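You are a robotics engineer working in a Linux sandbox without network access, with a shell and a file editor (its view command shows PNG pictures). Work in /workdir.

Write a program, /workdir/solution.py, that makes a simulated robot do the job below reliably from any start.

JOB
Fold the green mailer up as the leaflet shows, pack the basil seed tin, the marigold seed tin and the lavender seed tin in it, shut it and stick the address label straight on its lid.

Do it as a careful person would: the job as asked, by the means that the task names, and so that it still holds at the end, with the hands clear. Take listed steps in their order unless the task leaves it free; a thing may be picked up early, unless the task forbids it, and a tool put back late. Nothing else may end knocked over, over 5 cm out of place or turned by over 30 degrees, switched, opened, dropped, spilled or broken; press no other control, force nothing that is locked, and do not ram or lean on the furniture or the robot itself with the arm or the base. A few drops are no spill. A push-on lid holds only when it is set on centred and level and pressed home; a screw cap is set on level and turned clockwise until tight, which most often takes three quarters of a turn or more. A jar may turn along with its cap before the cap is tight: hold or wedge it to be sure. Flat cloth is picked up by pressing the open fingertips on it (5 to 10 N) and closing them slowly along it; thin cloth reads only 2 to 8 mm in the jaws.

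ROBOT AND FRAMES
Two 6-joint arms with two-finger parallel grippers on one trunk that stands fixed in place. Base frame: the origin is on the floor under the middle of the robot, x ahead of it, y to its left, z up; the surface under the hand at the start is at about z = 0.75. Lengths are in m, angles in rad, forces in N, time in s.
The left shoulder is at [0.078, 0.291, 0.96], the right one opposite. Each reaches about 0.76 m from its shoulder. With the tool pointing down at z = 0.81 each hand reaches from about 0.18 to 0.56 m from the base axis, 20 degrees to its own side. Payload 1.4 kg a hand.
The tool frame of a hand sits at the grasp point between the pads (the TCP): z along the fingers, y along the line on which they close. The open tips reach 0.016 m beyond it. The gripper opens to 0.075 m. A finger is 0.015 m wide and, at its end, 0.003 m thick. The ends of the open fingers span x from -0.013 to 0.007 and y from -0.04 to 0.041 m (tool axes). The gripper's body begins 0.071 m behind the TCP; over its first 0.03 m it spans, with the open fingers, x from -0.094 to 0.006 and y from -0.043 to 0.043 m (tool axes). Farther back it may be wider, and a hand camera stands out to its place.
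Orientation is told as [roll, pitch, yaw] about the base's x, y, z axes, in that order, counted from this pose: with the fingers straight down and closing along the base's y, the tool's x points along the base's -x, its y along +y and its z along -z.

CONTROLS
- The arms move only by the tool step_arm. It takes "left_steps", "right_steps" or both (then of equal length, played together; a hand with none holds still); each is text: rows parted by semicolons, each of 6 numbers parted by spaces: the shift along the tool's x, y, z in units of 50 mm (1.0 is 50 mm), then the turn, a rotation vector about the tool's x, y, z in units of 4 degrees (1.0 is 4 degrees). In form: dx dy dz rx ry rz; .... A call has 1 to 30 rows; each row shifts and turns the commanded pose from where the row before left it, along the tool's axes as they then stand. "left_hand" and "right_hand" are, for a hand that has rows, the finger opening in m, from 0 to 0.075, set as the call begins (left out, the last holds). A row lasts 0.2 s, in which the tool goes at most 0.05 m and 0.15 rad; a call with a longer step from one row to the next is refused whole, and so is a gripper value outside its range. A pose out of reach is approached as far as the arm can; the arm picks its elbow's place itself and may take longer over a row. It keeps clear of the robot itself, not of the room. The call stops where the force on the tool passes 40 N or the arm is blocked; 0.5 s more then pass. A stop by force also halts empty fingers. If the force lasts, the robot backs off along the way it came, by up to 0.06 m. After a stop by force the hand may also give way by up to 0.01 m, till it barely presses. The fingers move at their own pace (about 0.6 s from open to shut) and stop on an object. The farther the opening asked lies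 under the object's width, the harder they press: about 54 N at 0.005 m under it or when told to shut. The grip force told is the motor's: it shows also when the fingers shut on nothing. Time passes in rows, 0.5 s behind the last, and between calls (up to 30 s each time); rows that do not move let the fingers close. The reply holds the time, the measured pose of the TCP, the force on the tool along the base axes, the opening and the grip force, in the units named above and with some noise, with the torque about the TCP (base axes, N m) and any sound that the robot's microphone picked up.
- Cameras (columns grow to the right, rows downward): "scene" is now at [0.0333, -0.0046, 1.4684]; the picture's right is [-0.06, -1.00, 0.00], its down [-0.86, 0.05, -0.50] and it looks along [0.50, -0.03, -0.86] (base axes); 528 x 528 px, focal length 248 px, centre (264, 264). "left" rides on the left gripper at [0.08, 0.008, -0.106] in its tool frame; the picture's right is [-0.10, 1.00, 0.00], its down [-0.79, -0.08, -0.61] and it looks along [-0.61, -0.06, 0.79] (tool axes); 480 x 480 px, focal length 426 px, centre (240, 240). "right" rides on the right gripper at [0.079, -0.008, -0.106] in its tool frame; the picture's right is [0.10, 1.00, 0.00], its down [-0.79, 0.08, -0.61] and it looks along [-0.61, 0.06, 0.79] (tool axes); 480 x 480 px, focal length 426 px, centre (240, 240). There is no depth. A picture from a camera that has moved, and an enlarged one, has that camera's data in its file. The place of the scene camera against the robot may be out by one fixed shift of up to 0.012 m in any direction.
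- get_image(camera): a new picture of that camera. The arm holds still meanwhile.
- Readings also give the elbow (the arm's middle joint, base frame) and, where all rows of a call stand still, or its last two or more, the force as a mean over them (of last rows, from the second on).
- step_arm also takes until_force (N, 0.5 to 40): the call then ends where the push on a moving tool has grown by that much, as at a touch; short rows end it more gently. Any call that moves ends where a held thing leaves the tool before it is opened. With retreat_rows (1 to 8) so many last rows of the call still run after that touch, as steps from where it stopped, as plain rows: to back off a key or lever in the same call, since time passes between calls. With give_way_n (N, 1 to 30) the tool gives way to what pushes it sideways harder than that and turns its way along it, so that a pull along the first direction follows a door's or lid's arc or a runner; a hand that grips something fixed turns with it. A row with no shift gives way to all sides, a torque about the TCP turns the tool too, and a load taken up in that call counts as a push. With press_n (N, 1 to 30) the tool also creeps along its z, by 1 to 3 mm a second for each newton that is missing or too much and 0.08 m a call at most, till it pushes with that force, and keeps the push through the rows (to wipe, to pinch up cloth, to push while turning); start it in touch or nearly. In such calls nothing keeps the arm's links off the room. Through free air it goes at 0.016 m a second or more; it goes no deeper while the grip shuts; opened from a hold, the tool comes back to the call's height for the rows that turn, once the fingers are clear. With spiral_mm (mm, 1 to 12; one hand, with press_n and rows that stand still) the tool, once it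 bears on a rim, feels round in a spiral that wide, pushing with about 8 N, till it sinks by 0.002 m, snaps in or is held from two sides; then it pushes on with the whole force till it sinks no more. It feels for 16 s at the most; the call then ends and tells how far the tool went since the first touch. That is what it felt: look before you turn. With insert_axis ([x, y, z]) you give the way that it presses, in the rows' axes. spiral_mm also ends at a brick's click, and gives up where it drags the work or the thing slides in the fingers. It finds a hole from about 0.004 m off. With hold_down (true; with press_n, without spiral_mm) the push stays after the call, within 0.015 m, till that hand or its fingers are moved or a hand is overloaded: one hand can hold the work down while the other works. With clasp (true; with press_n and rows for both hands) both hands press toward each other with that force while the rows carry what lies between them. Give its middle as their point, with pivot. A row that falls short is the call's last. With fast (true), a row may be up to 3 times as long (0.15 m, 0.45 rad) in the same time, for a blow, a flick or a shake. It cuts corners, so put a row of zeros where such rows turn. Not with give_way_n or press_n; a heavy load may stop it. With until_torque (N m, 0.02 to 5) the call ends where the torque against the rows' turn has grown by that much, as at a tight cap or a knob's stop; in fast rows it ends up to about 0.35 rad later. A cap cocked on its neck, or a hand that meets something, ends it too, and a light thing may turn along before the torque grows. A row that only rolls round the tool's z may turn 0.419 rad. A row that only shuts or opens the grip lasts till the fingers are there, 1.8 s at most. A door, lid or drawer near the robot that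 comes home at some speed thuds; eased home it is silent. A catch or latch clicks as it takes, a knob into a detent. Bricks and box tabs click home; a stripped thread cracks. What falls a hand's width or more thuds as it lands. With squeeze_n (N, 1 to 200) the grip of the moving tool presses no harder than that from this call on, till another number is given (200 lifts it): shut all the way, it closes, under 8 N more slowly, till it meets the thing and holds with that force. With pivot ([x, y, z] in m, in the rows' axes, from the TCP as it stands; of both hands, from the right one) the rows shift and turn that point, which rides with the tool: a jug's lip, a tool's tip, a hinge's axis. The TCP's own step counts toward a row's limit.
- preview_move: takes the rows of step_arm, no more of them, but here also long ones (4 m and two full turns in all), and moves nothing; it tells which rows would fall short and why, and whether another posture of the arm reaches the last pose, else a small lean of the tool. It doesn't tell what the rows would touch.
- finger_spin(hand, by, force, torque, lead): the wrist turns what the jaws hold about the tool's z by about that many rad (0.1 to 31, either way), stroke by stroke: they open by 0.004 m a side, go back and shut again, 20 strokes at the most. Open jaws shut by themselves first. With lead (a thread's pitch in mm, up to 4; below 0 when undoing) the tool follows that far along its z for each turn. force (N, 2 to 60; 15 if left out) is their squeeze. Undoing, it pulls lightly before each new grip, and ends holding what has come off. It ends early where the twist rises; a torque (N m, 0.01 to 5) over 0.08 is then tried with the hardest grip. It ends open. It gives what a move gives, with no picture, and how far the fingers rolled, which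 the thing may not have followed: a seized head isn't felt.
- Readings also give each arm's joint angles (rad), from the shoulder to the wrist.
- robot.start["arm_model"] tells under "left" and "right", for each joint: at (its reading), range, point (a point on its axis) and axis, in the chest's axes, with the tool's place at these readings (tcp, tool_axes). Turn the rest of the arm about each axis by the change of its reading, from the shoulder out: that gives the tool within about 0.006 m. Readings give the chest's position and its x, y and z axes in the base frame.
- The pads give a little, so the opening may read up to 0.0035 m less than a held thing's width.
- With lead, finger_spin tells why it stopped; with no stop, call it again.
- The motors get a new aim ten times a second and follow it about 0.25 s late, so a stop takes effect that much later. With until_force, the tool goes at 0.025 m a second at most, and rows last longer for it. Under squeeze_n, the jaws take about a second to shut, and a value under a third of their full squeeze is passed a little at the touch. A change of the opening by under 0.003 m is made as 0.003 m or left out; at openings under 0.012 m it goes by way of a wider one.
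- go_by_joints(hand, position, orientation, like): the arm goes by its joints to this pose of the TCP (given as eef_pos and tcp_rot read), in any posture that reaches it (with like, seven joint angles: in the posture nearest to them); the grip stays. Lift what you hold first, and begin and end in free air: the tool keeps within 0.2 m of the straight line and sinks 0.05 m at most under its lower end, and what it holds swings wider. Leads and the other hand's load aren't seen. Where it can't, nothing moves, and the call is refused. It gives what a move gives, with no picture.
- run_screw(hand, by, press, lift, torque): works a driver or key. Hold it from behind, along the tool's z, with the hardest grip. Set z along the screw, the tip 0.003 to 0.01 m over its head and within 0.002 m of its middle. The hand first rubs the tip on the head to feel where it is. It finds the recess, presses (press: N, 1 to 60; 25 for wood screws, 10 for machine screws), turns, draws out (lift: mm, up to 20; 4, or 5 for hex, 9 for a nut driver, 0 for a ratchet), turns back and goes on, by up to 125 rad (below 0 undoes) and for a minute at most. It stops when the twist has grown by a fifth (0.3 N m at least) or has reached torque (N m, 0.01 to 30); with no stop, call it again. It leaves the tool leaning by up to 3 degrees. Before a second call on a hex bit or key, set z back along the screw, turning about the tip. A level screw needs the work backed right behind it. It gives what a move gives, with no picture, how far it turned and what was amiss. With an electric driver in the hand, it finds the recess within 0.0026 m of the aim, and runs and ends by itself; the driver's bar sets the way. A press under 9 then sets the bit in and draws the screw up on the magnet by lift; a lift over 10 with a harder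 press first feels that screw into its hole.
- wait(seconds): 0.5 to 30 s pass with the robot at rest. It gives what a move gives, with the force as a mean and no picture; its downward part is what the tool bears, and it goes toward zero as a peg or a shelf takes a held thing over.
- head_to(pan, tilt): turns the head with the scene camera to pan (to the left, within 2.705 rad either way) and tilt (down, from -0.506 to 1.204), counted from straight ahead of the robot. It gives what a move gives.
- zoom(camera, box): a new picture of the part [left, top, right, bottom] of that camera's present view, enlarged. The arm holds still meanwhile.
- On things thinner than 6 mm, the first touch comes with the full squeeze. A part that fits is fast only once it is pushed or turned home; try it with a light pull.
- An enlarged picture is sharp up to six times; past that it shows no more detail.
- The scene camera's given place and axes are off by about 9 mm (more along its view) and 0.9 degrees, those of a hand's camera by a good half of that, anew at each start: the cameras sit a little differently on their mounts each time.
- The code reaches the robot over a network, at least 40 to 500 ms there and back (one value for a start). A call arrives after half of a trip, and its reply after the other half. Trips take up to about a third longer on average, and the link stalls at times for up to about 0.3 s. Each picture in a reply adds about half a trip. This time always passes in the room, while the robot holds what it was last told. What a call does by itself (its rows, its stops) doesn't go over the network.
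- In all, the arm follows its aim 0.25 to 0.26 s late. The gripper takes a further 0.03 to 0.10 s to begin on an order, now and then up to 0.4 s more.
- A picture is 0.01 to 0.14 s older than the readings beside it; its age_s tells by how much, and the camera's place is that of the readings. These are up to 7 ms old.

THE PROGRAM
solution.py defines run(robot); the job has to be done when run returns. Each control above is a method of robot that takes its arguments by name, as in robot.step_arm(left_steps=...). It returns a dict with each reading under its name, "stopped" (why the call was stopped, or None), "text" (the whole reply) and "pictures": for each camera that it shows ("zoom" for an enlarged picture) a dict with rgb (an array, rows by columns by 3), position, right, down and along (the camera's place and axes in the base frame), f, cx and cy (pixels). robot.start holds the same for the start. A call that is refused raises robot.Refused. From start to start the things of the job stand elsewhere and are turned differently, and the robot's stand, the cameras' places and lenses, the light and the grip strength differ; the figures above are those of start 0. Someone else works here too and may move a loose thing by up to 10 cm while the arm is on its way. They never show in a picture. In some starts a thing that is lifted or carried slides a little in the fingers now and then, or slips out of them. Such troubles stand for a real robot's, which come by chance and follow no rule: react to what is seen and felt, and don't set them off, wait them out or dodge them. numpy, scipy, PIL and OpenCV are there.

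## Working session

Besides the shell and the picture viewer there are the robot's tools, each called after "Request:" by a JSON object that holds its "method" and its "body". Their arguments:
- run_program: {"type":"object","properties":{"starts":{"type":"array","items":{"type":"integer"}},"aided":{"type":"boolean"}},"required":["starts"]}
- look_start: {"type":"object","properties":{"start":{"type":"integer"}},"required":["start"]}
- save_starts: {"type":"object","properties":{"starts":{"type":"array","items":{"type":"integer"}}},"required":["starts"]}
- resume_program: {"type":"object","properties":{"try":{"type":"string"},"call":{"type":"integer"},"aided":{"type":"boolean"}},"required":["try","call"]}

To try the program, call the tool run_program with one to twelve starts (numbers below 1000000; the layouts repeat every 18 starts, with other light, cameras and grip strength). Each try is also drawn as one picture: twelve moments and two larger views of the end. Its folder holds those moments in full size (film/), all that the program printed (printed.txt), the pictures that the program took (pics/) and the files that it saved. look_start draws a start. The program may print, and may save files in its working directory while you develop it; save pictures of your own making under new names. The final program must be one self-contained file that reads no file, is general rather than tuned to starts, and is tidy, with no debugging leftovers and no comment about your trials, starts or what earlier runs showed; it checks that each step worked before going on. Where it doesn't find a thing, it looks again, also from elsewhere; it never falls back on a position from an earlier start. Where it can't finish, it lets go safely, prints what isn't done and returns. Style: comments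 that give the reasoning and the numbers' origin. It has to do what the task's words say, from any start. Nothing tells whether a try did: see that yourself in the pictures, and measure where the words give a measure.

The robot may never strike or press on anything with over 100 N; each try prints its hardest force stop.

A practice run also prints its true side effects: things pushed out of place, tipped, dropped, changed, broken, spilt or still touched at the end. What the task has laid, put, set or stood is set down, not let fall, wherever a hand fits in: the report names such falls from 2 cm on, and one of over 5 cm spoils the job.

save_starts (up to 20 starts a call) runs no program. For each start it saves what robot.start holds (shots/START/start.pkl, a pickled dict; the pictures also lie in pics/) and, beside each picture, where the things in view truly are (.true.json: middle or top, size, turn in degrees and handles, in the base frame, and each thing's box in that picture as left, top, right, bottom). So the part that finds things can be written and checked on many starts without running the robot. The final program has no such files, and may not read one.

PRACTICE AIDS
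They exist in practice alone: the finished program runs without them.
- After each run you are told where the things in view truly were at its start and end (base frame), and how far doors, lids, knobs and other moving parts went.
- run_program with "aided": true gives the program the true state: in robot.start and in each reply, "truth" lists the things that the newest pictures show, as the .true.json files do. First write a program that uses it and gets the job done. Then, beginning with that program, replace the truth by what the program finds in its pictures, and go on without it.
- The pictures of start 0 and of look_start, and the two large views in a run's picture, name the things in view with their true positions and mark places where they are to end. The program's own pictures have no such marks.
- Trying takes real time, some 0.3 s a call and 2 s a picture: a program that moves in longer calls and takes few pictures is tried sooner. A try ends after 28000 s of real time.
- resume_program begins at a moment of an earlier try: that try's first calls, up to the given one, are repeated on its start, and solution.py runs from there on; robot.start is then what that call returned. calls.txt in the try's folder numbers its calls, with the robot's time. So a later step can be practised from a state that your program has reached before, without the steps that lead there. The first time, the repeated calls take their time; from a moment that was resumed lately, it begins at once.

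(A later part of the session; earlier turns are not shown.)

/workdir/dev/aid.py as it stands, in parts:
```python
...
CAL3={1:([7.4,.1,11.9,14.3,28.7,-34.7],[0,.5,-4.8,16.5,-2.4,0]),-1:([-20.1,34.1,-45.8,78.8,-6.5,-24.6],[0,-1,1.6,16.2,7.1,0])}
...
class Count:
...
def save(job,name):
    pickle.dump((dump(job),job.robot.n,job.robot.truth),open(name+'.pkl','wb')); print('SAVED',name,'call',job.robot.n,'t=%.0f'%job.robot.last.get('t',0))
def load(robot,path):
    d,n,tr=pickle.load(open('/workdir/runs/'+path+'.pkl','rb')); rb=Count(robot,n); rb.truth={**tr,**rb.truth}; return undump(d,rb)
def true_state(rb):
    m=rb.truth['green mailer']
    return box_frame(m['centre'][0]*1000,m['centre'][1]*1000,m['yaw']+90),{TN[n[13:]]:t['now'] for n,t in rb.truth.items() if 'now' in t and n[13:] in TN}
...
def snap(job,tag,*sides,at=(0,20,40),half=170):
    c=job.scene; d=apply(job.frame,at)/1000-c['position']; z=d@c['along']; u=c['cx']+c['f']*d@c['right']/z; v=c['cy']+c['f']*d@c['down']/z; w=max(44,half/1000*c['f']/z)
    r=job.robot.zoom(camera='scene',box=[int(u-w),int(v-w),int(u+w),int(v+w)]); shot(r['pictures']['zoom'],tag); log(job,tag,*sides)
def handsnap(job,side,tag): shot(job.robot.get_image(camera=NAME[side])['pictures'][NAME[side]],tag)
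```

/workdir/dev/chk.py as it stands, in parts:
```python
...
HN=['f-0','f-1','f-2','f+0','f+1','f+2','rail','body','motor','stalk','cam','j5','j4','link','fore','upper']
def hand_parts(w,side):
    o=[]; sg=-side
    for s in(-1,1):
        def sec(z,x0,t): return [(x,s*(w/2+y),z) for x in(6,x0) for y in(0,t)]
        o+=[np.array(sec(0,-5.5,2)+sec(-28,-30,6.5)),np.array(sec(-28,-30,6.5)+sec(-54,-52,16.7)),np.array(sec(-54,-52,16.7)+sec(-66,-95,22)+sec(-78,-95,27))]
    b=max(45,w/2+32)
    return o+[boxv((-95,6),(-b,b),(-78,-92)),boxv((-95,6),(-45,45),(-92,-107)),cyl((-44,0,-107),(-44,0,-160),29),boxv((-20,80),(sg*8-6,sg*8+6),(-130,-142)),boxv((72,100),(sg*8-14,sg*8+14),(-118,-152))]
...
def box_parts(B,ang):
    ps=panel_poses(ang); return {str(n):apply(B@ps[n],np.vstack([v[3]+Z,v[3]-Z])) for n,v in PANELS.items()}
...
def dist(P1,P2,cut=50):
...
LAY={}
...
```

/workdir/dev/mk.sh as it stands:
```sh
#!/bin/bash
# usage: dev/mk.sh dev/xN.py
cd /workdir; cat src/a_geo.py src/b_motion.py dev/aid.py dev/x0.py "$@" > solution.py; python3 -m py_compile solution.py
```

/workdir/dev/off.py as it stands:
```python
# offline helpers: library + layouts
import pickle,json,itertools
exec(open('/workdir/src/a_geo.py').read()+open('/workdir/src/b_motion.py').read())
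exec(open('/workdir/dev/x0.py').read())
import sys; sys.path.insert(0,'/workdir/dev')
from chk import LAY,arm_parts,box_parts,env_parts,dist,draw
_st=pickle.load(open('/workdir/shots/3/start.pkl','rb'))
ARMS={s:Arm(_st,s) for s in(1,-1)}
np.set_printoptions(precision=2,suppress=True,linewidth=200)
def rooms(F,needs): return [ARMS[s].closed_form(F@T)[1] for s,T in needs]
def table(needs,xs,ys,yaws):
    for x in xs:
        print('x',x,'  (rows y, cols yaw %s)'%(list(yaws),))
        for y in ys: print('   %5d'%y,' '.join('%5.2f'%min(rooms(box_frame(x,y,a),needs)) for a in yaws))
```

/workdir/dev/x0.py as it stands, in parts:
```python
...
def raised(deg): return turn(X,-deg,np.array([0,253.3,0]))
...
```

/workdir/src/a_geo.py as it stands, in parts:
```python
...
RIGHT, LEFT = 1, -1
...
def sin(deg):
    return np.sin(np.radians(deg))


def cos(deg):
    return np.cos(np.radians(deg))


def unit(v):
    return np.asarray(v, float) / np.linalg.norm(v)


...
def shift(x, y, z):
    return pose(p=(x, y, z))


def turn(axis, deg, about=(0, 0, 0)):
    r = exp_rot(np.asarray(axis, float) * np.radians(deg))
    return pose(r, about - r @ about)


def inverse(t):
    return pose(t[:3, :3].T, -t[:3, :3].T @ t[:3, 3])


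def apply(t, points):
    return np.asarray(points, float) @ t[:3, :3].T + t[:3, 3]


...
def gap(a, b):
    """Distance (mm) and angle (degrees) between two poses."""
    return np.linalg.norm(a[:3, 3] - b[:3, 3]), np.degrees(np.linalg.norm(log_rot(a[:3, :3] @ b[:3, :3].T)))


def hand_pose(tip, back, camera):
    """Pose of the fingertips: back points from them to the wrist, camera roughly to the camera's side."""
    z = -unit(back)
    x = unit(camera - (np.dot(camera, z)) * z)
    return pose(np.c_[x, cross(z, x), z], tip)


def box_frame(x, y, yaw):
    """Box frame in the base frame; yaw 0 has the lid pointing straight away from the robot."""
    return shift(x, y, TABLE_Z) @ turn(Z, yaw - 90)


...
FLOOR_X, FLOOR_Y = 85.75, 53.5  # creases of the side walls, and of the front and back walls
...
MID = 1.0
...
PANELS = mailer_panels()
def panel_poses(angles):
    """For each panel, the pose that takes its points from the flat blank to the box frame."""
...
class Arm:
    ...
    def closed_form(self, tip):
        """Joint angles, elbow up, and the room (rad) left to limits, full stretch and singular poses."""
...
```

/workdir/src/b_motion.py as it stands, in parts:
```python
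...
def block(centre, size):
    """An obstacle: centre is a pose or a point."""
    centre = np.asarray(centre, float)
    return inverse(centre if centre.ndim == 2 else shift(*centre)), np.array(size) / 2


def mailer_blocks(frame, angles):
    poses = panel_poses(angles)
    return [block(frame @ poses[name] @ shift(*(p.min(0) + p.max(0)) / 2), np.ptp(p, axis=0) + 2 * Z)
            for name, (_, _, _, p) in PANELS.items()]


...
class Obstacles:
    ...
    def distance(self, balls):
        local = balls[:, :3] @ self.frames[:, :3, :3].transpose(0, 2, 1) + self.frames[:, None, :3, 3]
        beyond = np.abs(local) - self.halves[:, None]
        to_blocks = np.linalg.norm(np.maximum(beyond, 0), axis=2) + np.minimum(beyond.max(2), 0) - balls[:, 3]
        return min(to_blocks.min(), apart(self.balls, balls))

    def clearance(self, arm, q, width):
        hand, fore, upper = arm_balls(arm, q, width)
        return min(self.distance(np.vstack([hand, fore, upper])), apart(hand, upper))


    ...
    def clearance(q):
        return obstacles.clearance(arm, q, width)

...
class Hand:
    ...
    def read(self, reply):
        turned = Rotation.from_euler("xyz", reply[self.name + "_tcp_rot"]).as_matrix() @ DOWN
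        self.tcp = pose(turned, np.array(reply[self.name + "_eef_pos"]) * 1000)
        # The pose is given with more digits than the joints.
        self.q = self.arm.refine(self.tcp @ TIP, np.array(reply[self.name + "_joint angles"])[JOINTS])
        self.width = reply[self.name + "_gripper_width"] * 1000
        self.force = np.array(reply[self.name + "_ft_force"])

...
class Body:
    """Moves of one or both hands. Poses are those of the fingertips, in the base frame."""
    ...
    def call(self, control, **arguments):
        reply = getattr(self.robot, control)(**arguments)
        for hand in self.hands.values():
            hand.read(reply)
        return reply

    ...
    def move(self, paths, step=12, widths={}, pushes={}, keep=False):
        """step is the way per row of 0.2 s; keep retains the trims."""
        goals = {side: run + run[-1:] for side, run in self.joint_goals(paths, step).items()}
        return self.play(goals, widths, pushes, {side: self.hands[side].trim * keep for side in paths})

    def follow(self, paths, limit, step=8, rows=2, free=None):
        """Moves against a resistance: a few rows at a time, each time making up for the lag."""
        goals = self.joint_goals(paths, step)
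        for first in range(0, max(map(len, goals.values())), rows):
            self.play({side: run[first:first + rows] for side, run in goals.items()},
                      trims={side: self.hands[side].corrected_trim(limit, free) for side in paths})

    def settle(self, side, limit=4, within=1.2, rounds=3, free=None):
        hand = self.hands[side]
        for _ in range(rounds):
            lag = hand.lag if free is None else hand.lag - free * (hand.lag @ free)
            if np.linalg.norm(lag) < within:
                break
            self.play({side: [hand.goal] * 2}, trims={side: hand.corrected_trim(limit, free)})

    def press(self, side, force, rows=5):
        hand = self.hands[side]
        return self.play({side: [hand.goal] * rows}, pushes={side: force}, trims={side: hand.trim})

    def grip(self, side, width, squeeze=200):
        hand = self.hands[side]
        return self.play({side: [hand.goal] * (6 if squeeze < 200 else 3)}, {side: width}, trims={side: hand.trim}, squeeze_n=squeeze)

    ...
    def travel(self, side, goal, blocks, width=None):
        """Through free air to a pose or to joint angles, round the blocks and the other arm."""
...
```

```bash
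cd /workdir && cat > /tmp/w1.py <<'E'
exec(open('/workdir/dev/off.py').read())
from chk import hand_parts,HN,box_parts
def low(T,w): return min(apply(T,p)[:,2].min() for p in hand_parts(w,1))
def wg(back,lid,wing,g,cam=-1,y=158,x=87): return panel_poses({'back':back,'lid':lid,('wing',1):wing})['wing',1]@hand_pose((x,y,MID),(cos(g),sin(g),0),cam*Y)
print('run 028 pose lowest point',low(raised(14)@wg(0,0,42,22),54))
for cam in(-1,1):
  for up in(14,20):
    for wing in(35,45,55):
        print('cam',cam,'up',up,'wing',wing,[(g,round(low(raised(up)@wg(0,0,wing,g,cam,150),44))) for g in(-20,-10,0,10,20,30)])
for cam in(-1,1):
  for lid in(-50,-65,-80):
    for wing in(0,20,45,60):
        o=[]
        for g in(-10,0,10,20):
            T=wg(143,lid,wing,g,cam,150); H=dict(zip(HN,[apply(T,p) for p in hand_parts(2,1)]))
            B=box_parts(np.eye(4),{'front':86,'back':143,'lid':lid,('wing',1):wing}); B.pop("('wing', 1)"); B.pop('lid')
            o.append((g,round(low(T,2)),dist(H,B)[0],np.round(-T[:3,2],2).tolist()))
        print('cam',cam,'lid',lid,'wing',wing,o)
E
python3 /tmp/w1.py
```

```text
run 028 pose lowest point -16.74890951665873
cam -1 up 14 wing 35 [(-20, 12), (-10, 12), (0, 9), (10, -4), (20, -17), (30, -30)]
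cam -1 up 14 wing 45 [(-20, 16), (-10, 15), (0, 15), (10, 10), (20, -4), (30, -20)]
cam -1 up 14 wing 55 [(-20, 20), (-10, 20), (0, 19), (10, 18), (20, 6), (30, -11)]
cam -1 up 20 wing 35 [(-20, 22), (-10, 22), (0, 9), (10, -4), (20, -18), (30, -31)]
cam -1 up 20 wing 45 [(-20, 26), (-10, 26), (0, 25), (10, 10), (20, -6), (30, -21)]
cam -1 up 20 wing 55 [(-20, 30), (-10, 30), (0, 29), (10, 21), (20, 4), (30, -12)]
cam 1 up 14 wing 35 [(-20, 12), (-10, 11), (0, 11), (10, 10), (20, 10), (30, 9)]
cam 1 up 14 wing 45 [(-20, 16), (-10, 15), (0, 15), (10, 14), (20, 13), (30, 13)]
cam 1 up 14 wing 55 [(-20, 20), (-10, 20), (0, 19), (10, 18), (20, 17), (30, 17)]
cam 1 up 20 wing 35 [(-20, 22), (-10, 22), (0, 21), (10, 20), (20, 20), (30, 15)]
cam 1 up 20 wing 45 [(-20, 26), (-10, 25), (0, 25), (10, 24), (20, 23), (30, 23)]
cam 1 up 20 wing 55 [(-20, 30), (-10, 30), (0, 29), (10, 28), (20, 27), (30, 27)]
cam -1 lid -50 wing 0 [(-10, -47, 12.7, [0.98, 0.01, -0.17]), (0, -23, 16.1, [1.0, -0.0, -0.0]), (10, -1, 31.0, [0.98, -0.01, 0.17]), (20, 24, 35.4, [0.94, -0.02, 0.34])]
cam -1 lid -50 wing 20 [(-10, -50, 9.6, [0.93, -0.33, -0.19]), (0, -25, 6.7, [0.94, -0.34, -0.02]), (10, -3, 20.1, [0.93, -0.35, 0.16]), (20, 21, 34.8, [0.88, -0.34, 0.32])]
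cam -1 lid -50 wing 45 [(-10, -53, 10.4, [0.7, -0.69, -0.21]), (0, -29, 10.7, [0.71, -0.71, -0.04]), (10, -6, 22.0, [0.7, -0.7, 0.14]), (20, 18, 33.6, [0.66, -0.68, 0.31])]
cam -1 lid -50 wing 60 [(-10, -54, 8.3, [0.49, -0.84, -0.22]), (0, -30, 19.3, [0.5, -0.86, -0.05]), (10, -7, 28.9, [0.49, -0.86, 0.13]), (20, 17, 32.7, [0.47, -0.83, 0.3])]
cam -1 lid -65 wing 0 [(-10, -50, 10.8, [0.98, -0.04, -0.17]), (0, -26, 15.8, [1.0, -0.0, -0.0]), (10, -4, 30.4, [0.98, 0.04, 0.17]), (20, 20, 35.4, [0.94, 0.07, 0.33])]
cam -1 lid -65 wing 20 [(-10, -40, 3.5, [0.93, -0.37, -0.1]), (0, -16, 6.6, [0.94, -0.33, 0.07]), (10, 6, 23.5, [0.93, -0.29, 0.24]), (20, 31, 34.8, [0.88, -0.24, 0.4])]
cam -1 lid -65 wing 45 [(-10, -28, 9.4, [0.7, -0.72, -0.03]), (0, -6, 19.7, [0.71, -0.69, 0.15]), (10, 18, 33.2, [0.7, -0.65, 0.31]), (20, 44, 33.6, [0.66, -0.58, 0.47])]
cam -1 lid -65 wing 60 [(-10, -23, 26.4, [0.49, -0.87, 0.01]), (0, 0, 37.7, [0.5, -0.85, 0.18]), (10, 24, 40.0, [0.49, -0.8, 0.35]), (20, 50, 32.7, [0.47, -0.72, 0.5])]
cam -1 lid -80 wing 0 [(-10, -49, 5.8, [0.98, -0.08, -0.15]), (0, -27, 15.4, [1.0, -0.0, -0.0]), (10, -7, 29.6, [0.98, 0.08, 0.15]), (20, 15, 35.4, [0.94, 0.16, 0.3])]
cam -1 lid -80 wing 20 [(-10, -26, 0.0, [0.93, -0.38, -0.0]), (0, -6, 8.9, [0.94, -0.3, 0.16]), (10, 16, 32.8, [0.93, -0.22, 0.31]), (20, 39, 34.8, [0.88, -0.13, 0.45])]
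cam -1 lid -80 wing 45 [(-10, -6, 19.9, [0.7, -0.7, 0.16]), (0, 17, 32.2, [0.71, -0.63, 0.32]), (10, 42, 40.2, [0.7, -0.54, 0.47]), (20, 67, 33.6, [0.66, -0.44, 0.61])]
cam -1 lid -80 wing 60 [(-10, 4, 33.9, [0.49, -0.84, 0.23]), (0, 29, 40.2, [0.5, -0.77, 0.39]), (10, 54, 40.0, [0.49, -0.68, 0.54]), (20, 71, 32.7, [0.47, -0.57, 0.67])]
cam 1 lid -50 wing 0 [(-10, -37, 0.0, [0.98, 0.01, -0.17]), (0, -20, 0.0, [1.0, -0.0, -0.0]), (10, -6, 0.0, [0.98, -0.01, 0.17]), (20, 10, 7.3, [0.94, -0.02, 0.34])]
cam 1 lid -50 wing 20 [(-10, -38, 0.0, [0.93, -0.33, -0.19]), (0, -22, 0.0, [0.94, -0.34, -0.02]), (10, -7, 0.0, [0.93, -0.35, 0.16]), (20, 8, 5.8, [0.88, -0.34, 0.32])]
cam 1 lid -50 wing 45 [(-10, -40, 0.0, [0.7, -0.69, -0.21]), (0, -23, 0.0, [0.71, -0.71, -0.04]), (10, -9, 0.0, [0.7, -0.7, 0.14]), (20, 6, 0.0, [0.66, -0.68, 0.31])]
cam 1 lid -50 wing 60 [(-10, -40, 0.0, [0.49, -0.84, -0.22]), (0, -24, 0.0, [0.5, -0.86, -0.05]), (10, -9, 0.0, [0.49, -0.86, 0.13]), (20, 6, 0.0, [0.47, -0.83, 0.3])]
cam 1 lid -65 wing 0 [(-10, -42, 0.0, [0.98, -0.04, -0.17]), (0, -26, 0.0, [1.0, -0.0, -0.0]), (10, -11, 0.0, [0.98, 0.04, 0.17]), (20, 6, 4.4, [0.94, 0.07, 0.33])]
cam 1 lid -65 wing 20 [(-10, -35, 0.0, [0.93, -0.37, -0.1]), (0, -19, 0.0, [0.94, -0.33, 0.07]), (10, -3, 0.0, [0.93, -0.29, 0.24]), (20, 14, 12.0, [0.88, -0.24, 0.4])]
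cam 1 lid -65 wing 45 [(-10, -25, 0.0, [0.7, -0.72, -0.03]), (0, -10, 0.0, [0.71, -0.69, 0.15]), (10, 6, 0.0, [0.7, -0.65, 0.31]), (20, 23, 8.3, [0.66, -0.58, 0.47])]
cam 1 lid -65 wing 60 [(-10, -20, 0.0, [0.49, -0.87, 0.01]), (0, -5, 0.0, [0.5, -0.85, 0.18]), (10, 10, 0.0, [0.49, -0.8, 0.35]), (20, 28, 8.1, [0.47, -0.72, 0.5])]
cam 1 lid -80 wing 0 [(-10, -48, 0.0, [0.98, -0.08, -0.15]), (0, -33, 0.0, [1.0, -0.0, -0.0]), (10, -19, 0.0, [0.98, 0.08, 0.15]), (20, -4, 0.0, [0.94, 0.16, 0.3])]
cam 1 lid -80 wing 20 [(-10, -31, 0.0, [0.93, -0.38, -0.0]), (0, -18, 0.0, [0.94, -0.3, 0.16]), (10, -2, 0.0, [0.93, -0.22, 0.31]), (20, 16, 17.3, [0.88, -0.13, 0.45])]
cam 1 lid -80 wing 45 [(-10, -15, 0.0, [0.7, -0.7, 0.16]), (0, 2, 0.0, [0.71, -0.63, 0.32]), (10, 20, 3.8, [0.7, -0.54, 0.47]), (20, 39, 21.9, [0.66, -0.44, 0.61])]
cam 1 lid -80 wing 60 [(-10, -6, 0.0, [0.49, -0.84, 0.23]), (0, 12, 0.0, [0.5, -0.77, 0.39]), (10, 30, 4.9, [0.49, -0.68, 0.54]), (20, 49, 20.9, [0.47, -0.57, 0.67])]
```

```bash
cd /workdir && cat > dev/x0.py <<'E'
FRONT_HINGE=np.array([0,-FLOOR_Y,MID])
def room_of(L):
    e=L['edge']; tx,ty=L['tray']; lx,ly=L['label']
    return [block((e+500,0,700),(1000,3000,100)),block((tx,ty,770),(176,176,42)),block((lx+24,ly,787),(145,120,76)),block((e+480,0,900),(140,1000,400)),block((0,0,700),(90,90,1400))]
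class Exp(Body):
    def __init__(s,robot):
        Body.__init__(s,Count(robot,0)); s.scene={k:v for k,v in robot.start['pictures']['scene'].items() if k!='rgb'}
        for sd,h in s.hands.items(): h.arm.offset,h.arm.sag=[np.array(v)/1000 for v in CAL3[sd]]
        s.frame,s.angles=true_state(s.robot); s.edge=309
        s.room=room_of(dict(edge=309,tray=(514,238),label=(524,-420)))
    def see(s,tag='see',*sides,**kw):
        snap(s,tag,*sides,**kw); s.frame,s.angles=true_state(s.robot)
    def go(s,side,T,width=None): s.travel(side,s.frame@T,s.room+mailer_blocks(s.frame,s.angles),width)
    def to(s,side,*Ts,**kw): s.move({side:[s.frame@T for T in Ts]},**kw)
    def rel(s,side): return inverse(s.frame)@s.hands[side].wanted
def lean(right,back): return unit([np.tan(np.radians(right)),np.tan(np.radians(back)),1])
def out(d): return shift(0,0,-d)
def wall_grasp(side,a): return turn(-X,a,FRONT_HINGE)@hand_pose((side*50,-FLOOR_Y-27,MID),(side*sin(35),-cos(35),0),side*X)
def wing_grasp(side,back,lid,wing=50,g=10): return panel_poses({'back':back,'lid':lid,('wing',side):wing})['wing',side]@hand_pose((side*87,152,MID),(side*cos(g),sin(g),0),-Y)
def raised(deg): return turn(X,-deg,np.array([0,253.3,0]))
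def sweep(f,*keys,n=6):
    K=np.array(keys,float); P=[f(*(K[i]+(K[i+1]-K[i])*t)) for i in range(len(K)-1) for t in np.linspace(0,1,n+1)[1:]]
    return {s:[p[s] for p in P] for s in P[0]}
def card_points(angles,lift=np.eye(4)):
    poses=panel_poses(angles); P=[]
    for name,(_,_,_,o) in PANELS.items():
        P.append(apply(lift@poses[name],np.vstack([o,(o+np.roll(o,1,0))/2])))
    return np.vstack(P)
def frame_of(F): return np.array([F[0,3],F[1,3],np.degrees(np.arctan2(F[1,0],F[0,0]))+90])
def best_frame(j,needs,card,near,support=40,extra=None,show=True):
    things=Obstacles(j.room[1:]); balls=np.c_[card,np.zeros(len(card))]; feet=np.array([(x,y,0) for x in(-support,support) for y in(-support,support)])
    def score(p,least):
        F=box_frame(*p); d,a=gap(F,near); cost=d/1500+a/400
        s=min(1,1+(apply(F,feet)[:,0].min()-j.edge)/15)
        if extra: s=min(s,extra(F))
        Q=[]
        for side,T,w in needs:
            if s-cost<=least: return -9
            q,room=j.hands[side].arm.closed_form(F@T); s=min(s,room/.3); Q.append(q)
        balls[:,:3]=apply(F,card); s=min(s,things.distance(balls)/20)
        for (side,T,w),q in zip(needs,Q):
            if s-cost<=least: return -9
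            a=j.hands[side].arm; s=min(s,things.clearance(a,q-a.offset,w)/25)
        return s-cost
    rng=np.random.default_rng(0); best=frame_of(near); top=score(best,-9)
    for k in range(2500):
        p=rng.uniform((j.edge,-280,-70),(480,160,70)) if k<1500 else best+rng.normal(size=3)*(15,15,4)*rng.uniform(.2,1.5)
        s=score(p,top)
        if s>top: best,top=p,s
    d,a=gap(box_frame(*best),near); j.score=top+d/1500+a/400
    if show: print('   frame',np.round(best),'score %.2f'%j.score)
    return box_frame(*best)
E
cat >> dev/off.py <<'E'
class FJ:
    def __init__(s,k):
        L=LAY[k]; s.room=room_of(L); s.edge=L['edge']; s.frame=box_frame(*L['box']); s.hands={sd:type('H',(),dict(arm=ARMS[sd])) for sd in(1,-1)}
def survey(variants,card,lays=range(18),support=35):
    for k in lays:
        j=FJ(k); o=[]
        for needs in variants:
            F=best_frame(j,needs,card,j.frame,support,show=False); o.append('%5.2f %s'%(j.score,np.round(frame_of(F)).astype(int)))
        print('%2d e=%d'%(k,j.edge),np.round(LAY[k]['box']).astype(int),' | '.join(o),flush=True)
E
cat > /tmp/w2.py <<'E'
exec(open('/workdir/dev/off.py').read())
up=raised(18)
def needs(s):
    W=up@wing_grasp(s,0,0)
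    return [(-s,up@wall_grasp(-s,86),2),(-s,wall_grasp(-s,86),2),(s,W,46),(s,shift(s*35,0,5)@W,46)]+[(s,wing_grasp(s,b,l),2) for b,l in((45,-10),(90,-45),(145,-75),(85,-45))]+[(s,wing_grasp(s,85,-45)@out(40),30)]
survey([needs(1),needs(-1)],np.vstack([card_points({'front':86}),card_points({'front':86},up)]))
E
time python3 /tmp/w2.py
```

```text
 0 e=260 [395 -69 -18]  0.69 [374  -7 -19] |  1.00 [336 -87  14]
 1 e=259 [396 -32  28]  0.79 [378  -1 -20] |  1.00 [346 -91  17]
 2 e=259 [408  -4 -39]  0.68 [373  -7 -19] |  1.00 [317 -76  11]
 3 e=309 [461 -66  -3]  0.56 [385 -37 -22] |  0.76 [ 351 -143   16]
 4 e=209 [ 336 -229  -21]  0.01 [ 235 -201  -11] |  0.69 [ 251 -197    4]
 5 e=259 [ 411 -179  -30] -0.02 [ 378 -129  -25] |  0.39 [ 292 -196    9]
 6 e=309 [444 -30  10]  1.00 [355  45 -17] |  1.00 [359 -54  17]
 7 e=309 [462 -82 -29]  0.67 [371  -6 -19] |  0.93 [ 351 -112   16]
 8 e=359 [470  -3  17]  0.47 [397  58 -22] |  0.43 [396 -60  22]
 9 e=158 [ 296 -103   18] -0.10 [268   5  -9] |  0.73 [ 243 -150   13]
10 e=259 [382  58 -26]  0.93 [336  53 -13] |  1.00 [344 -54  16]
11 e=209 [358  45  18]  1.00 [341  55 -19] |  1.00 [297 -68  24]
12 e=309 [ 434 -145  -30]  0.24 [388 -91 -25] |  0.39 [ 344 -172   16]
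13 e=209 [ 365 -153  -28] -0.10 [ 370 -103  -28] |  0.86 [ 263 -186    6]
14 e=209 [ 353 -132   10]  0.01 [361 -94 -20] |  0.98 [ 271 -169    9]
15 e=209 [ 328 -122   -5]  0.01 [361 -94 -20] |  0.98 [ 271 -169    9]
16 e=298 [ 442 -103    5]  0.40 [388 -64 -23] |  0.63 [ 336 -164   15]
17 e=359 [ 482 -140  -25]  0.09 [394 -92 -25] | -0.29 [ 387 -193   22]
real	0m23.284s
user	0m23.380s
sys	0m0.058s
```

```bash
cd /workdir && cat > dev/x6.py <<'E'
def run(robot):
    j=load(robot,'022_start3/s1'); s=LEFT; up=raised(18); a=j.angles['front']
    j.room=room_of(dict(edge=309,tray=(514,238),label=(524,-420)))
    j.go(s,inverse(j.frame)@hand_pose((300,200,900),unit([-.5,.6,1]),-X))
    j.go(-s,shift(0,0,45)@wall_grasp(-s,a),30); j.to(-s,wall_grasp(-s,a)); j.settle(-s); j.grip(-s,0); snap(j,'pinch',-s)
    W=up@wing_grasp(s,0,0)
    needs=[(-s,up@wall_grasp(-s,86),2),(-s,wall_grasp(-s,86),2),(s,W,46),(s,shift(s*35,0,5)@W,46)]+[(s,wing_grasp(s,b,l),2) for b,l in((45,-10),(90,-45),(145,-75),(85,-45))]+[(s,wing_grasp(s,85,-45)@out(40),30)]
    F=best_frame(j,needs,np.vstack([card_points({'front':86}),card_points({'front':86},up)]),j.frame,35)
    G=wall_grasp(-s,a)
    j.move({-s:[j.frame@raised(2)@G,F@raised(2)@G,F@up@G]},step=10); j.frame=F; j.settle(-s); snap(j,'lifted',-s,half=250,at=(0,60,30))
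    m=j.robot.truth['green mailer']; d=apply(inverse(F@up),np.array(m['centre'])*1000); D=shift(d[0],d[1],0)@turn(Z,m['yaw']+90-frame_of(F)[2]); print(d)
    W=up@D@wing_grasp(s,0,0)
    j.travel(s,F@shift(s*35,0,5)@W,j.room+mailer_blocks(F@up,{'front':85}),46); j.settle(s)
    j.to(s,shift(s*25,0,0)@W,W,keep=True); snap(j,'straddle',s,half=250,at=(0,60,30)); handsnap(j,s,'hand')
    j.grip(s,0); snap(j,'pinch',s,half=250,at=(0,60,30)); handsnap(j,s,'hand')
    if j.hands[s].width<.7: return
    save(j,'s2')
    def both(r,b,l): return {-s:F@raised(r)@wall_grasp(-s,a),s:F@raised(r)@D@wing_grasp(s,b,l)}
    j.follow(sweep(both,(18,0,0),(0,45,-10)),limit=5,step=12); snap(j,'b45',LEFT,RIGHT); j.press(-s,-5*Z)
    def one(b,l): return {s:F@D@wing_grasp(s,b,l)}
    j.follow(sweep(one,(45,-10),(90,-45)),limit=8,step=12); snap(j,'b90',LEFT,RIGHT)
    j.follow(sweep(one,(90,-45),(120,-62),n=3),limit=10); snap(j,'b120',LEFT,RIGHT)
    j.follow(sweep(one,(120,-62),(146,-75),n=3),limit=12); j.settle(s,limit=12); j.call('wait',seconds=10); snap(j,'b146',LEFT,RIGHT)
    j.move(sweep(one,(146,-75),(86,-45))); snap(j,'b86',LEFT,RIGHT)
    j.grip(s,36); j.to(s,j.rel(s)@out(50)); snap(j,'off',LEFT,RIGHT)
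    save(j,'s3')
E
dev/mk.sh dev/x6.py
```

```text
(no output)
```

Request:
{"method": "resume_program", "body": {"try": "runs/022_start3", "call": 45, "aided": true}}

```text
start 3: the program ran to its end; ended at 142 s after 50 calls; force stops 0; side effects: sp mailer front is still touched; picture: runs/030_start3/film.png
truly, at the start (base frame, m): green mailer middle [0.461, -0.066, 0.751], turned -93.0 degrees; basil seed tin middle [0.474, 0.274, 0.782], turned -87.0 degrees; green mailer inside top [0.465, -0.066, 0.752], turned -93.0 degrees; marigold seed tin middle [0.478, 0.198, 0.782], turned -87.0 degrees; lavender seed tin middle [0.55, 0.278, 0.782], turned -87.0 degrees; address label middle [0.524, -0.42, 0.825], turned -90.0 degrees; label feeder middle [0.56, -0.42, 0.787], turned -90.0 degrees; green mailer right inner wall middle [0.453, -0.231, 0.751], turned to 0.0 degrees (shut 90.0, open 0.0); green mailer right front ear middle [0.379, -0.168, 0.751], turned to -0.0 degrees (shut 90.0, open 0.0); green mailer right wall top middle [0.454, -0.204, 0.751], turned to 0.0 degrees (shut 90.0, open 0.0); seed tin tray middle [0.514, 0.238, 0.765], turned -87.0 degrees; green mailer right outer wall middle [0.455, -0.177, 0.751], turned to -0.0 degrees (shut 90.0, open 0.0); tomato seed tin middle [0.554, 0.202, 0.782], turned -87.0 degrees; green mailer right back ear middle [0.532, -0.176, 0.751], turned to 0.0 degrees (shut 90.0, open 0.0)
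truly, at the end (base frame, m): green mailer middle [0.321, -0.142, 0.76], turned -75.0 degrees; green mailer inside top [0.324, -0.141, 0.763], turned -75.0 degrees; address label middle [0.524, -0.42, 0.825], turned -90.0 degrees; green mailer left lid wing middle [0.421, -0.017, 0.843], turned to 30.7 degrees (shut 90.0, open 0.0); green mailer right front ear middle [0.3, -0.258, 0.765], turned to -6.0 degrees (shut 90.0, open 0.0); green mailer front wall middle [0.274, -0.155, 0.765], turned to 113.1 degrees (shut 90.0, open 0.0); green mailer right outer wall middle [0.35, -0.249, 0.764], turned to 5.3 degrees (shut 90.0, open 0.0); green mailer right wall top middle [0.356, -0.276, 0.766], turned to 0.7 degrees (shut 90.0, open 0.0); green mailer left back ear middle [0.361, -0.02, 0.788], turned to 0.1 degrees (shut 90.0, open 0.0); green mailer right inner wall middle [0.362, -0.302, 0.769], turned to -0.0 degrees (shut 90.0, open 0.0); green mailer lid middle [0.45, -0.106, 0.836], turned to 19.7 degrees (shut 90.0, open 0.0); green mailer tuck flap middle [0.502, -0.091, 0.887], turned to 3.8 degrees (shut 90.0, open 0.0); green mailer right back ear middle [0.418, -0.226, 0.791], turned to 0.0 degrees (shut 90.0, open 0.0); green mailer back wall middle [0.391, -0.122, 0.79], turned to 0.5 degrees (shut 90.0, open 0.0); green mailer left front ear middle [0.244, -0.053, 0.762], turned to -4.5 degrees (shut 90.0, open 0.0); green mailer left outer wall middle [0.292, -0.035, 0.759], turned to 0.4 degrees (shut 90.0, open 0.0)
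truly, parts that move: green mailer right inner wall turns from 90 (shut) to 0 (open) degrees: 0 at the start, 0 to 0 on the way, -0 at the end; green mailer right front ear turns from 90 (shut) to 0 (open) degrees: -0 at the start, -15.8 to -0 on the way, -6 at the end; green mailer right wall top turns from 90 (shut) to 0 (open) degrees: 0 at the start, 0 to 0.7 on the way, 0.7 at the end; green mailer right outer wall turns from 90 (shut) to 0 (open) degrees: -0 at the start, -0 to 5.3 on the way, 5.3 at the end; green mailer right back ear turns from 90 (shut) to 0 (open) degrees: 0 at the start, 0 to 0 on the way, 0 at the end; green mailer back wall turns from 90 (shut) to 0 (open) degrees: -0 at the start, -0.8 to 14.3 on the way, 0.5 at the end; green mailer front wall turns from 90 (shut) to 0 (open) degrees: 0 at the start, 0 to 145 on the way, 113.1 at the end; green mailer left outer wall turns from 90 (shut) to 0 (open) degrees: -0 at the start, -0 to 0.4 on the way, 0.4 at the end
pinch R p=[ 50 -55  28] lag=[0 0 0] rot=0 F=[ 0  1 -1] w=1.4 | Rfe=-4 front=86 Lfe=-4 | box [1 3 1] yaw -2 tilt 0
   frame [ 350. -142.   17.] score 0.77
lifted R p=[ 50 -32 121] lag=[0 1 1] rot=0 F=[ 1  0 -1] w=1.4 | Rfe=-4 front=85 Lfe=-4 | box [-1 14 77] yaw 16 tilt 19
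[-0.75597928  1.91561676 -0.71714617]
straddle L p=[-87 166  36] lag=[ 5 -4  2] rot=1 F=[-4 -3  1] w=46.1 | Rfe=-4 front=86 Lfe=-4 Lw=2 | box [ 5 14 77] yaw 15 tilt 18
pinch L p=[-83 166  38] lag=[ 1 -3  1] rot=2 F=[-1  5  3] w=1.1 | Rfe=-4 back=2 front=81 Lfe=-4 lid=4 Lw=51 tuck=16 | box [ 9 14 71] yaw 16 tilt 23
SAVED s2 call 66 t=102
b45 L p=[-87 127  67] lag=[4 0 3] rot=1 F=[-2  2  0] w=1.1 R p=[ 52 -63  27] lag=[-2  7  1] rot=2 F=[ 5 -1  6] w=1.4 | Rfe=-4 back=10 front=91 Lfe=-4 lid=23 Lw=52 tuck=4 | box [ 5 -4  3] yaw 15 tilt 3
b90 L p=[-85  98  94] lag=[  2 -13  -4] rot=3 F=[-4  4  0] w=1.1 R p=[ 53 -71  21] lag=[-3 15  7] rot=4 F=[ 5 -3  6] w=1.4 | Rfe=-4 back=10 front=105 Lfe=-4 lid=22 Lw=55 tuck=4 | box [  7 -15   7] yaw 14 tilt 16
b120 L p=[-83  58  94] lag=[-1 -7 -5] rot=2 F=[-5  6  2] w=1.1 R p=[ 52 -93  14] lag=[-2 38 14] rot=9 F=[ 6 -4 -1] w=1.4 | Rfe=-4 back=10 front=112 Lfe=-4 lid=28 Lw=55 tuck=4 | box [  8 -39   0] yaw 13 tilt 18
b146 L p=[-90  48  86] lag=[  6 -24  -9] rot=5 F=[-2  2  1] w=1.1 R p=[ 50 -96  13] lag=[ 0 40 15] rot=9 F=[ 3 -4  2] w=1.4 | Rfe=-4 back=9 front=111 Lfe=-4 lid=44 Lw=55 tuck=4 | box [  4 -43  -1] yaw 15 tilt 16
b86 L p=[-91 100  79] lag=[ 8 -9  9] rot=8 F=[-3 -3  1] w=1.1 R p=[ 47 -88  14] lag=[ 3 32 13] rot=7 F=[ 2 -3  3] w=1.4 | Rfe=-4 Ro=2 back=9 front=112 Lfe=-4 lid=20 Lw=54 tuck=4 | box [  2 -34   4] yaw 13 tilt 19
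off L p=[-112  100  126] lag=[ -3 -26  -4] rot=6 F=[2 1 0] w=36.0 R p=[ 40 -81  17] lag=[10 25 11] rot=5 F=[ 1 -2  2] w=1.4 | Rfe=-6 Ro=5 front=113 Lfe=-4 lid=20 Lw=31 tuck=4 | box [ -8 -28  10] yaw 15 tilt 22
SAVED s3 call 95 t=142
```

View /workdir/runs/030_start3/m0.png

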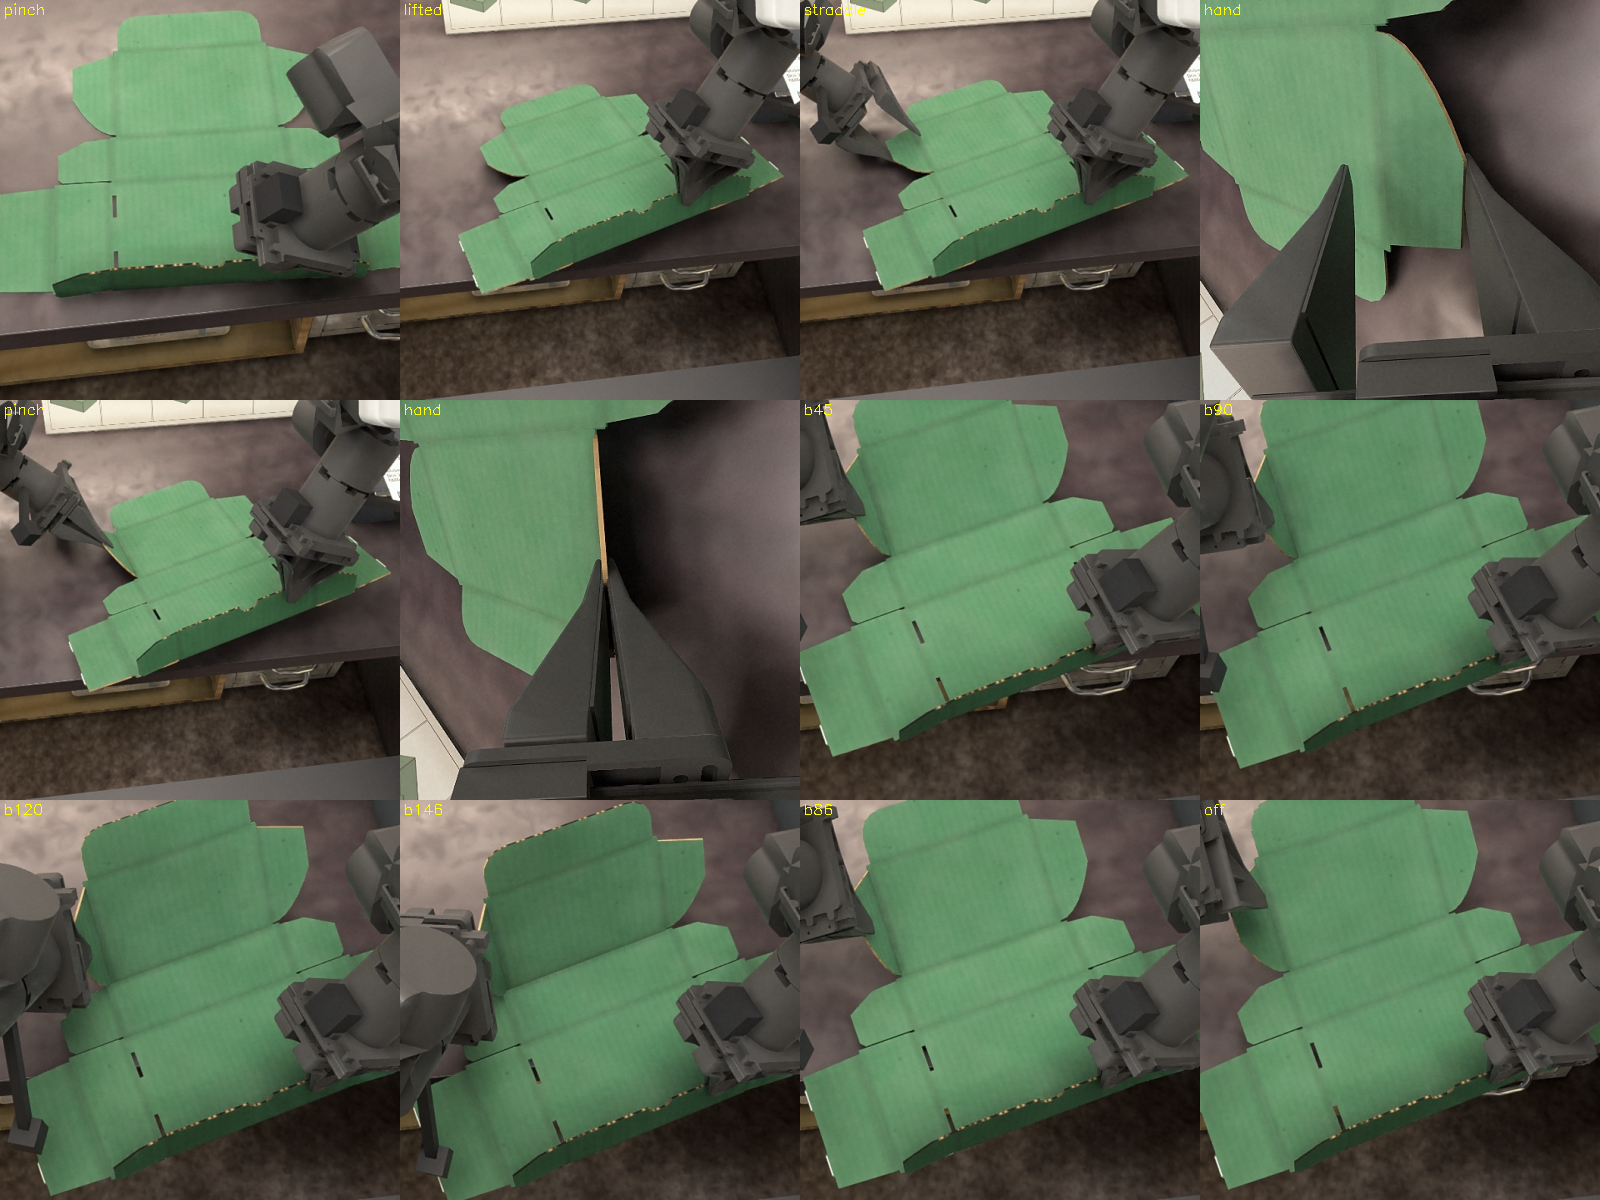

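```bash
cd /workdir && cat > dev/x6.py <<'E'
def run(robot):
    j=load(robot,'030_start3/s2'); s=LEFT; F=j.frame; a=86; D=shift(2,2,0)
    def both(r,b,l): return {-s:F@raised(r)@wall_grasp(-s,a),s:F@raised(r)@D@wing_grasp(s,b,l)}
    j.move(sweep(both,(18,0,0),(0,12,0))); snap(j,'down',LEFT,RIGHT)
    j.grip(-s,30)
    H=lambda z: hand_pose((-s*30,-16,z),lean(-s*35,0),-s*X)
    j.to(-s,shift(0,0,35)@wall_grasp(-s,a),H(60),H(5)); j.press(-s,-14*Z); snap(j,'held',LEFT,RIGHT)
    m=j.robot.truth['green mailer']; F=box_frame(m['centre'][0]*1000,m['centre'][1]*1000,m['yaw']+90); j.frame=F
    def one(b,l): return {s:F@wing_grasp(s,b,l)}
    j.follow(sweep(one,(12,0),(45,-25),n=4),limit=8,step=12); snap(j,'b45',LEFT,RIGHT)
    j.follow(sweep(one,(45,-25),(90,-50)),limit=8,step=12); snap(j,'b90',LEFT,RIGHT)
    j.follow(sweep(one,(90,-50),(120,-62),n=3),limit=10); snap(j,'b120',LEFT,RIGHT)
    j.follow(sweep(one,(120,-62),(146,-75),n=3),limit=12); snap(j,'b146',LEFT,RIGHT); j.settle(s,limit=12); j.call('wait',seconds=10); snap(j,'b146',LEFT,RIGHT)
    j.move(sweep(one,(146,-75),(86,-45))); snap(j,'b86',LEFT,RIGHT)
    j.grip(s,36); j.to(s,j.rel(s)@out(50)); snap(j,'off',LEFT,RIGHT)
    j.press(-s,0*Z); j.to(-s,H(70)); j.see('free')
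    save(j,'s3')
E
dev/mk.sh dev/x6.py
```

```text
(no output)
```

Request:
{"method": "resume_program", "body": {"try": "runs/030_start3", "call": 66, "aided": true}}

```text
start 3: the program crashed; ended at 122 s after 16 calls; force stops 0; side effects: sp mailer is still touched; sp mailer left dust is still touched; picture: runs/031_start3/film.png
truly, at the start (base frame, m): green mailer middle [0.461, -0.066, 0.751], turned -93.0 degrees; basil seed tin middle [0.474, 0.274, 0.782], turned -87.0 degrees; green mailer inside top [0.465, -0.066, 0.752], turned -93.0 degrees; marigold seed tin middle [0.478, 0.198, 0.782], turned -87.0 degrees; lavender seed tin middle [0.55, 0.278, 0.782], turned -87.0 degrees; address label middle [0.524, -0.42, 0.825], turned -90.0 degrees; label feeder middle [0.56, -0.42, 0.787], turned -90.0 degrees; green mailer right inner wall middle [0.453, -0.231, 0.751], turned to 0.0 degrees (shut 90.0, open 0.0); green mailer right front ear middle [0.379, -0.168, 0.751], turned to -0.0 degrees (shut 90.0, open 0.0); green mailer right wall top middle [0.454, -0.204, 0.751], turned to 0.0 degrees (shut 90.0, open 0.0); seed tin tray middle [0.514, 0.238, 0.765], turned -87.0 degrees; green mailer right outer wall middle [0.455, -0.177, 0.751], turned to -0.0 degrees (shut 90.0, open 0.0); tomato seed tin middle [0.554, 0.202, 0.782], turned -87.0 degrees; green mailer right back ear middle [0.532, -0.176, 0.751], turned to 0.0 degrees (shut 90.0, open 0.0)
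truly, at the end (base frame, m): green mailer middle [0.349, -0.161, 0.751], turned -72.0 degrees; green mailer inside top [0.353, -0.16, 0.752], turned -72.0 degrees; marigold seed tin middle [0.478, 0.198, 0.782], turned -87.0 degrees; lavender seed tin middle [0.55, 0.278, 0.782], turned -87.0 degrees; green mailer left lid wing middle [0.416, -0.046, 0.846], turned to 50.4 degrees (shut 90.0, open 0.0); green mailer front wall middle [0.296, -0.178, 0.776], turned to 85.9 degrees (shut 90.0, open 0.0); green mailer back wall middle [0.413, -0.141, 0.772], turned to 55.7 degrees (shut 90.0, open 0.0); green mailer left back ear middle [0.379, -0.04, 0.771], turned to 1.3 degrees (shut 90.0, open 0.0); green mailer right outer wall middle [0.383, -0.267, 0.751], turned to 0.2 degrees (shut 90.0, open 0.0); green mailer right front ear middle [0.327, -0.28, 0.774], turned to -4.5 degrees (shut 90.0, open 0.0); green mailer lid middle [0.454, -0.128, 0.836], turned to 1.5 degrees (shut 90.0, open 0.0); green mailer right back ear middle [0.445, -0.243, 0.77], turned to 0.0 degrees (shut 90.0, open 0.0); green mailer right wall top middle [0.391, -0.293, 0.751], turned to -0.0 degrees (shut 90.0, open 0.0); green mailer tuck flap middle [0.491, -0.116, 0.899], turned to 3.9 degrees (shut 90.0, open 0.0); green mailer left outer wall middle [0.315, -0.056, 0.751], turned to 0.3 degrees (shut 90.0, open 0.0); green mailer left front ear middle [0.262, -0.078, 0.774], turned to -4.5 degrees (shut 90.0, open 0.0)
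truly, parts that move: green mailer right inner wall turns from 90 (shut) to 0 (open) degrees: 0 at the start, 0 to 0 on the way, -0 at the end; green mailer right front ear turns from 90 (shut) to 0 (open) degrees: -0 at the start, -4.5 to -0 on the way, -4.5 at the end; green mailer right wall top turns from 90 (shut) to 0 (open) degrees: 0 at the start, 0 to 0 on the way, -0 at the end; green mailer right outer wall turns from 90 (shut) to 0 (open) degrees: -0 at the start, -0 to 0.2 on the way, 0.2 at the end; green mailer right back ear turns from 90 (shut) to 0 (open) degrees: 0 at the start, 0 to 0 on the way, 0 at the end; green mailer left outer wall turns from 90 (shut) to 0 (open) degrees: 0 at the start, 0 to 1 on the way, 0.3 at the end; green mailer front wall turns from 90 (shut) to 0 (open) degrees: 86 at the start, 81.2 to 90.2 on the way, 85.9 at the end; green mailer back wall turns from 90 (shut) to 0 (open) degrees: -0 at the start, -3.8 to 55.8 on the way, 55.7 at the end
down L p=[-89 142  32] lag=[ 7  8 -3] rot=3 F=[-3  3  3] w=1.1 R p=[ 54 -66  27] lag=[-4 11  1] rot=3 F=[ 3 -2  4] w=1.4 | Rfe=-4 back=-4 front=90 Lfe=-4 lid=12 Lw=50 tuck=4 | box [ 5 -8  2] yaw 15 tilt 2
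held L p=[-82 145  33] lag=[ 0  5 -5] rot=2 F=[-1  1  2] w=1.1 R p=[ 31 -22   2] lag=[-1  6  3] rot=1 F=[ 1 -1 19] w=29.5 | Rfe=-4 front=86 Lfe=-4 lid=11 Lw=49 tuck=4 | box [14 -4  1] yaw 16 tilt 0
b45 L p=[-94 139  48] lag=[10 -7 11] rot=3 F=[-4  5  1] w=1.1 R p=[ 18 -17   2] lag=[-1  6  3] rot=1 F=[ 2 -1 19] w=29.5 | Rfe=-4 back=5 front=86 Lfe=-4 lid=17 Lw=53 tuck=4 | box [0 0 1] yaw 16 tilt 0
b90 L p=[-89 101  92] lag=[  5 -15  -4] rot=3 F=[-7  8  3] w=1.4 R p=[ 21 -18   2] lag=[-5  6  3] rot=2 F=[ 2 -2 19] w=29.5 | Rfe=-4 back=45 front=86 Lfe=-4 Lw=51 tuck=4 | box [ 5 -1  1] yaw 17 tilt 0
Traceback (most recent call last):
  File "solution.py", line 649, in run
    j.follow(sweep(one,(90,-50),(120,-62),n=3),limit=10); snap(j,'b120',LEFT,RIGHT)
    ~~~~~~~~^^^^^^^^^^^^^^^^^^^^^^^^^^^^^^^^^^^^^^^^^^^^
  File "solution.py", line 485, in follow
    self.play({side: run[first:first + rows] for side, run in goals.items()},
    ~~~~~~~~~^^^^^^^^^^^^^^^^^^^^^^^^^^^^^^^^^^^^^^^^^^^^^^^^^^^^^^^^^^^^^^^^
  File "solution.py", line 462, in play
    raise Trouble(f"a move was stopped: {reply['stopped']}")
<run_path>.Trouble: a move was stopped: stopped in row 2 (left hand): the arm was blocked; the commanded pose is now the measured one
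```

```bash
cd /workdir && cat > dev/x6.py <<'E'
def run(robot):
    j=load(robot,'030_start3/s2'); s=LEFT; F=j.frame; a=86
    def held(r):
        return inverse(F@raised(r)@panel_poses(true_state(j.robot)[1])['wing',s])@j.hands[s].tip
    D=shift(-s*-12,2,12)
    def both(r,b,l): return {-s:F@raised(r)@wall_grasp(-s,a),s:F@raised(r)@D@wing_grasp(s,b,l)}
    j.move(sweep(both,(18,0,0),(0,12,0))); snap(j,'down',LEFT,RIGHT)
    j.grip(-s,30)
    H=lambda z: hand_pose((-s*30,-16,z),lean(-s*35,0),-s*X)
    j.to(-s,shift(0,0,35)@wall_grasp(-s,a),H(60),H(5)); j.press(-s,-14*Z); j.see('held',LEFT,RIGHT)
    F=j.frame; A=dict(j.angles); G=inverse(F@panel_poses(A)['wing',s])@j.hands[s].tip; print(G.round(2),A)
    def one(b,l): return {s:F@panel_poses({**A,'back':b,'lid':l})['wing',s]@G}
    j.follow(sweep(one,(A['back'],A['lid']),(45,-25),n=4),limit=8,step=12); snap(j,'b45',LEFT,RIGHT)
    j.follow(sweep(one,(45,-25),(90,-50)),limit=8,step=12); snap(j,'b90',LEFT,RIGHT)
    j.follow(sweep(one,(90,-50),(120,-62),n=3),limit=8); snap(j,'b120',LEFT,RIGHT)
    j.follow(sweep(one,(120,-62),(146,-75),n=3),limit=8); snap(j,'b146',LEFT,RIGHT); j.settle(s,limit=10); j.call('wait',seconds=10); snap(j,'b146',LEFT,RIGHT)
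    j.move(sweep(one,(146,-75),(86,-45))); snap(j,'b86',LEFT,RIGHT)
    j.grip(s,46); j.to(s,j.rel(s)@out(50)); snap(j,'off',LEFT,RIGHT)
    j.press(-s,0*Z); j.to(-s,H(70)); j.see('free')
    save(j,'s3')
E
dev/mk.sh dev/x6.py
```

```text
(no output)
```

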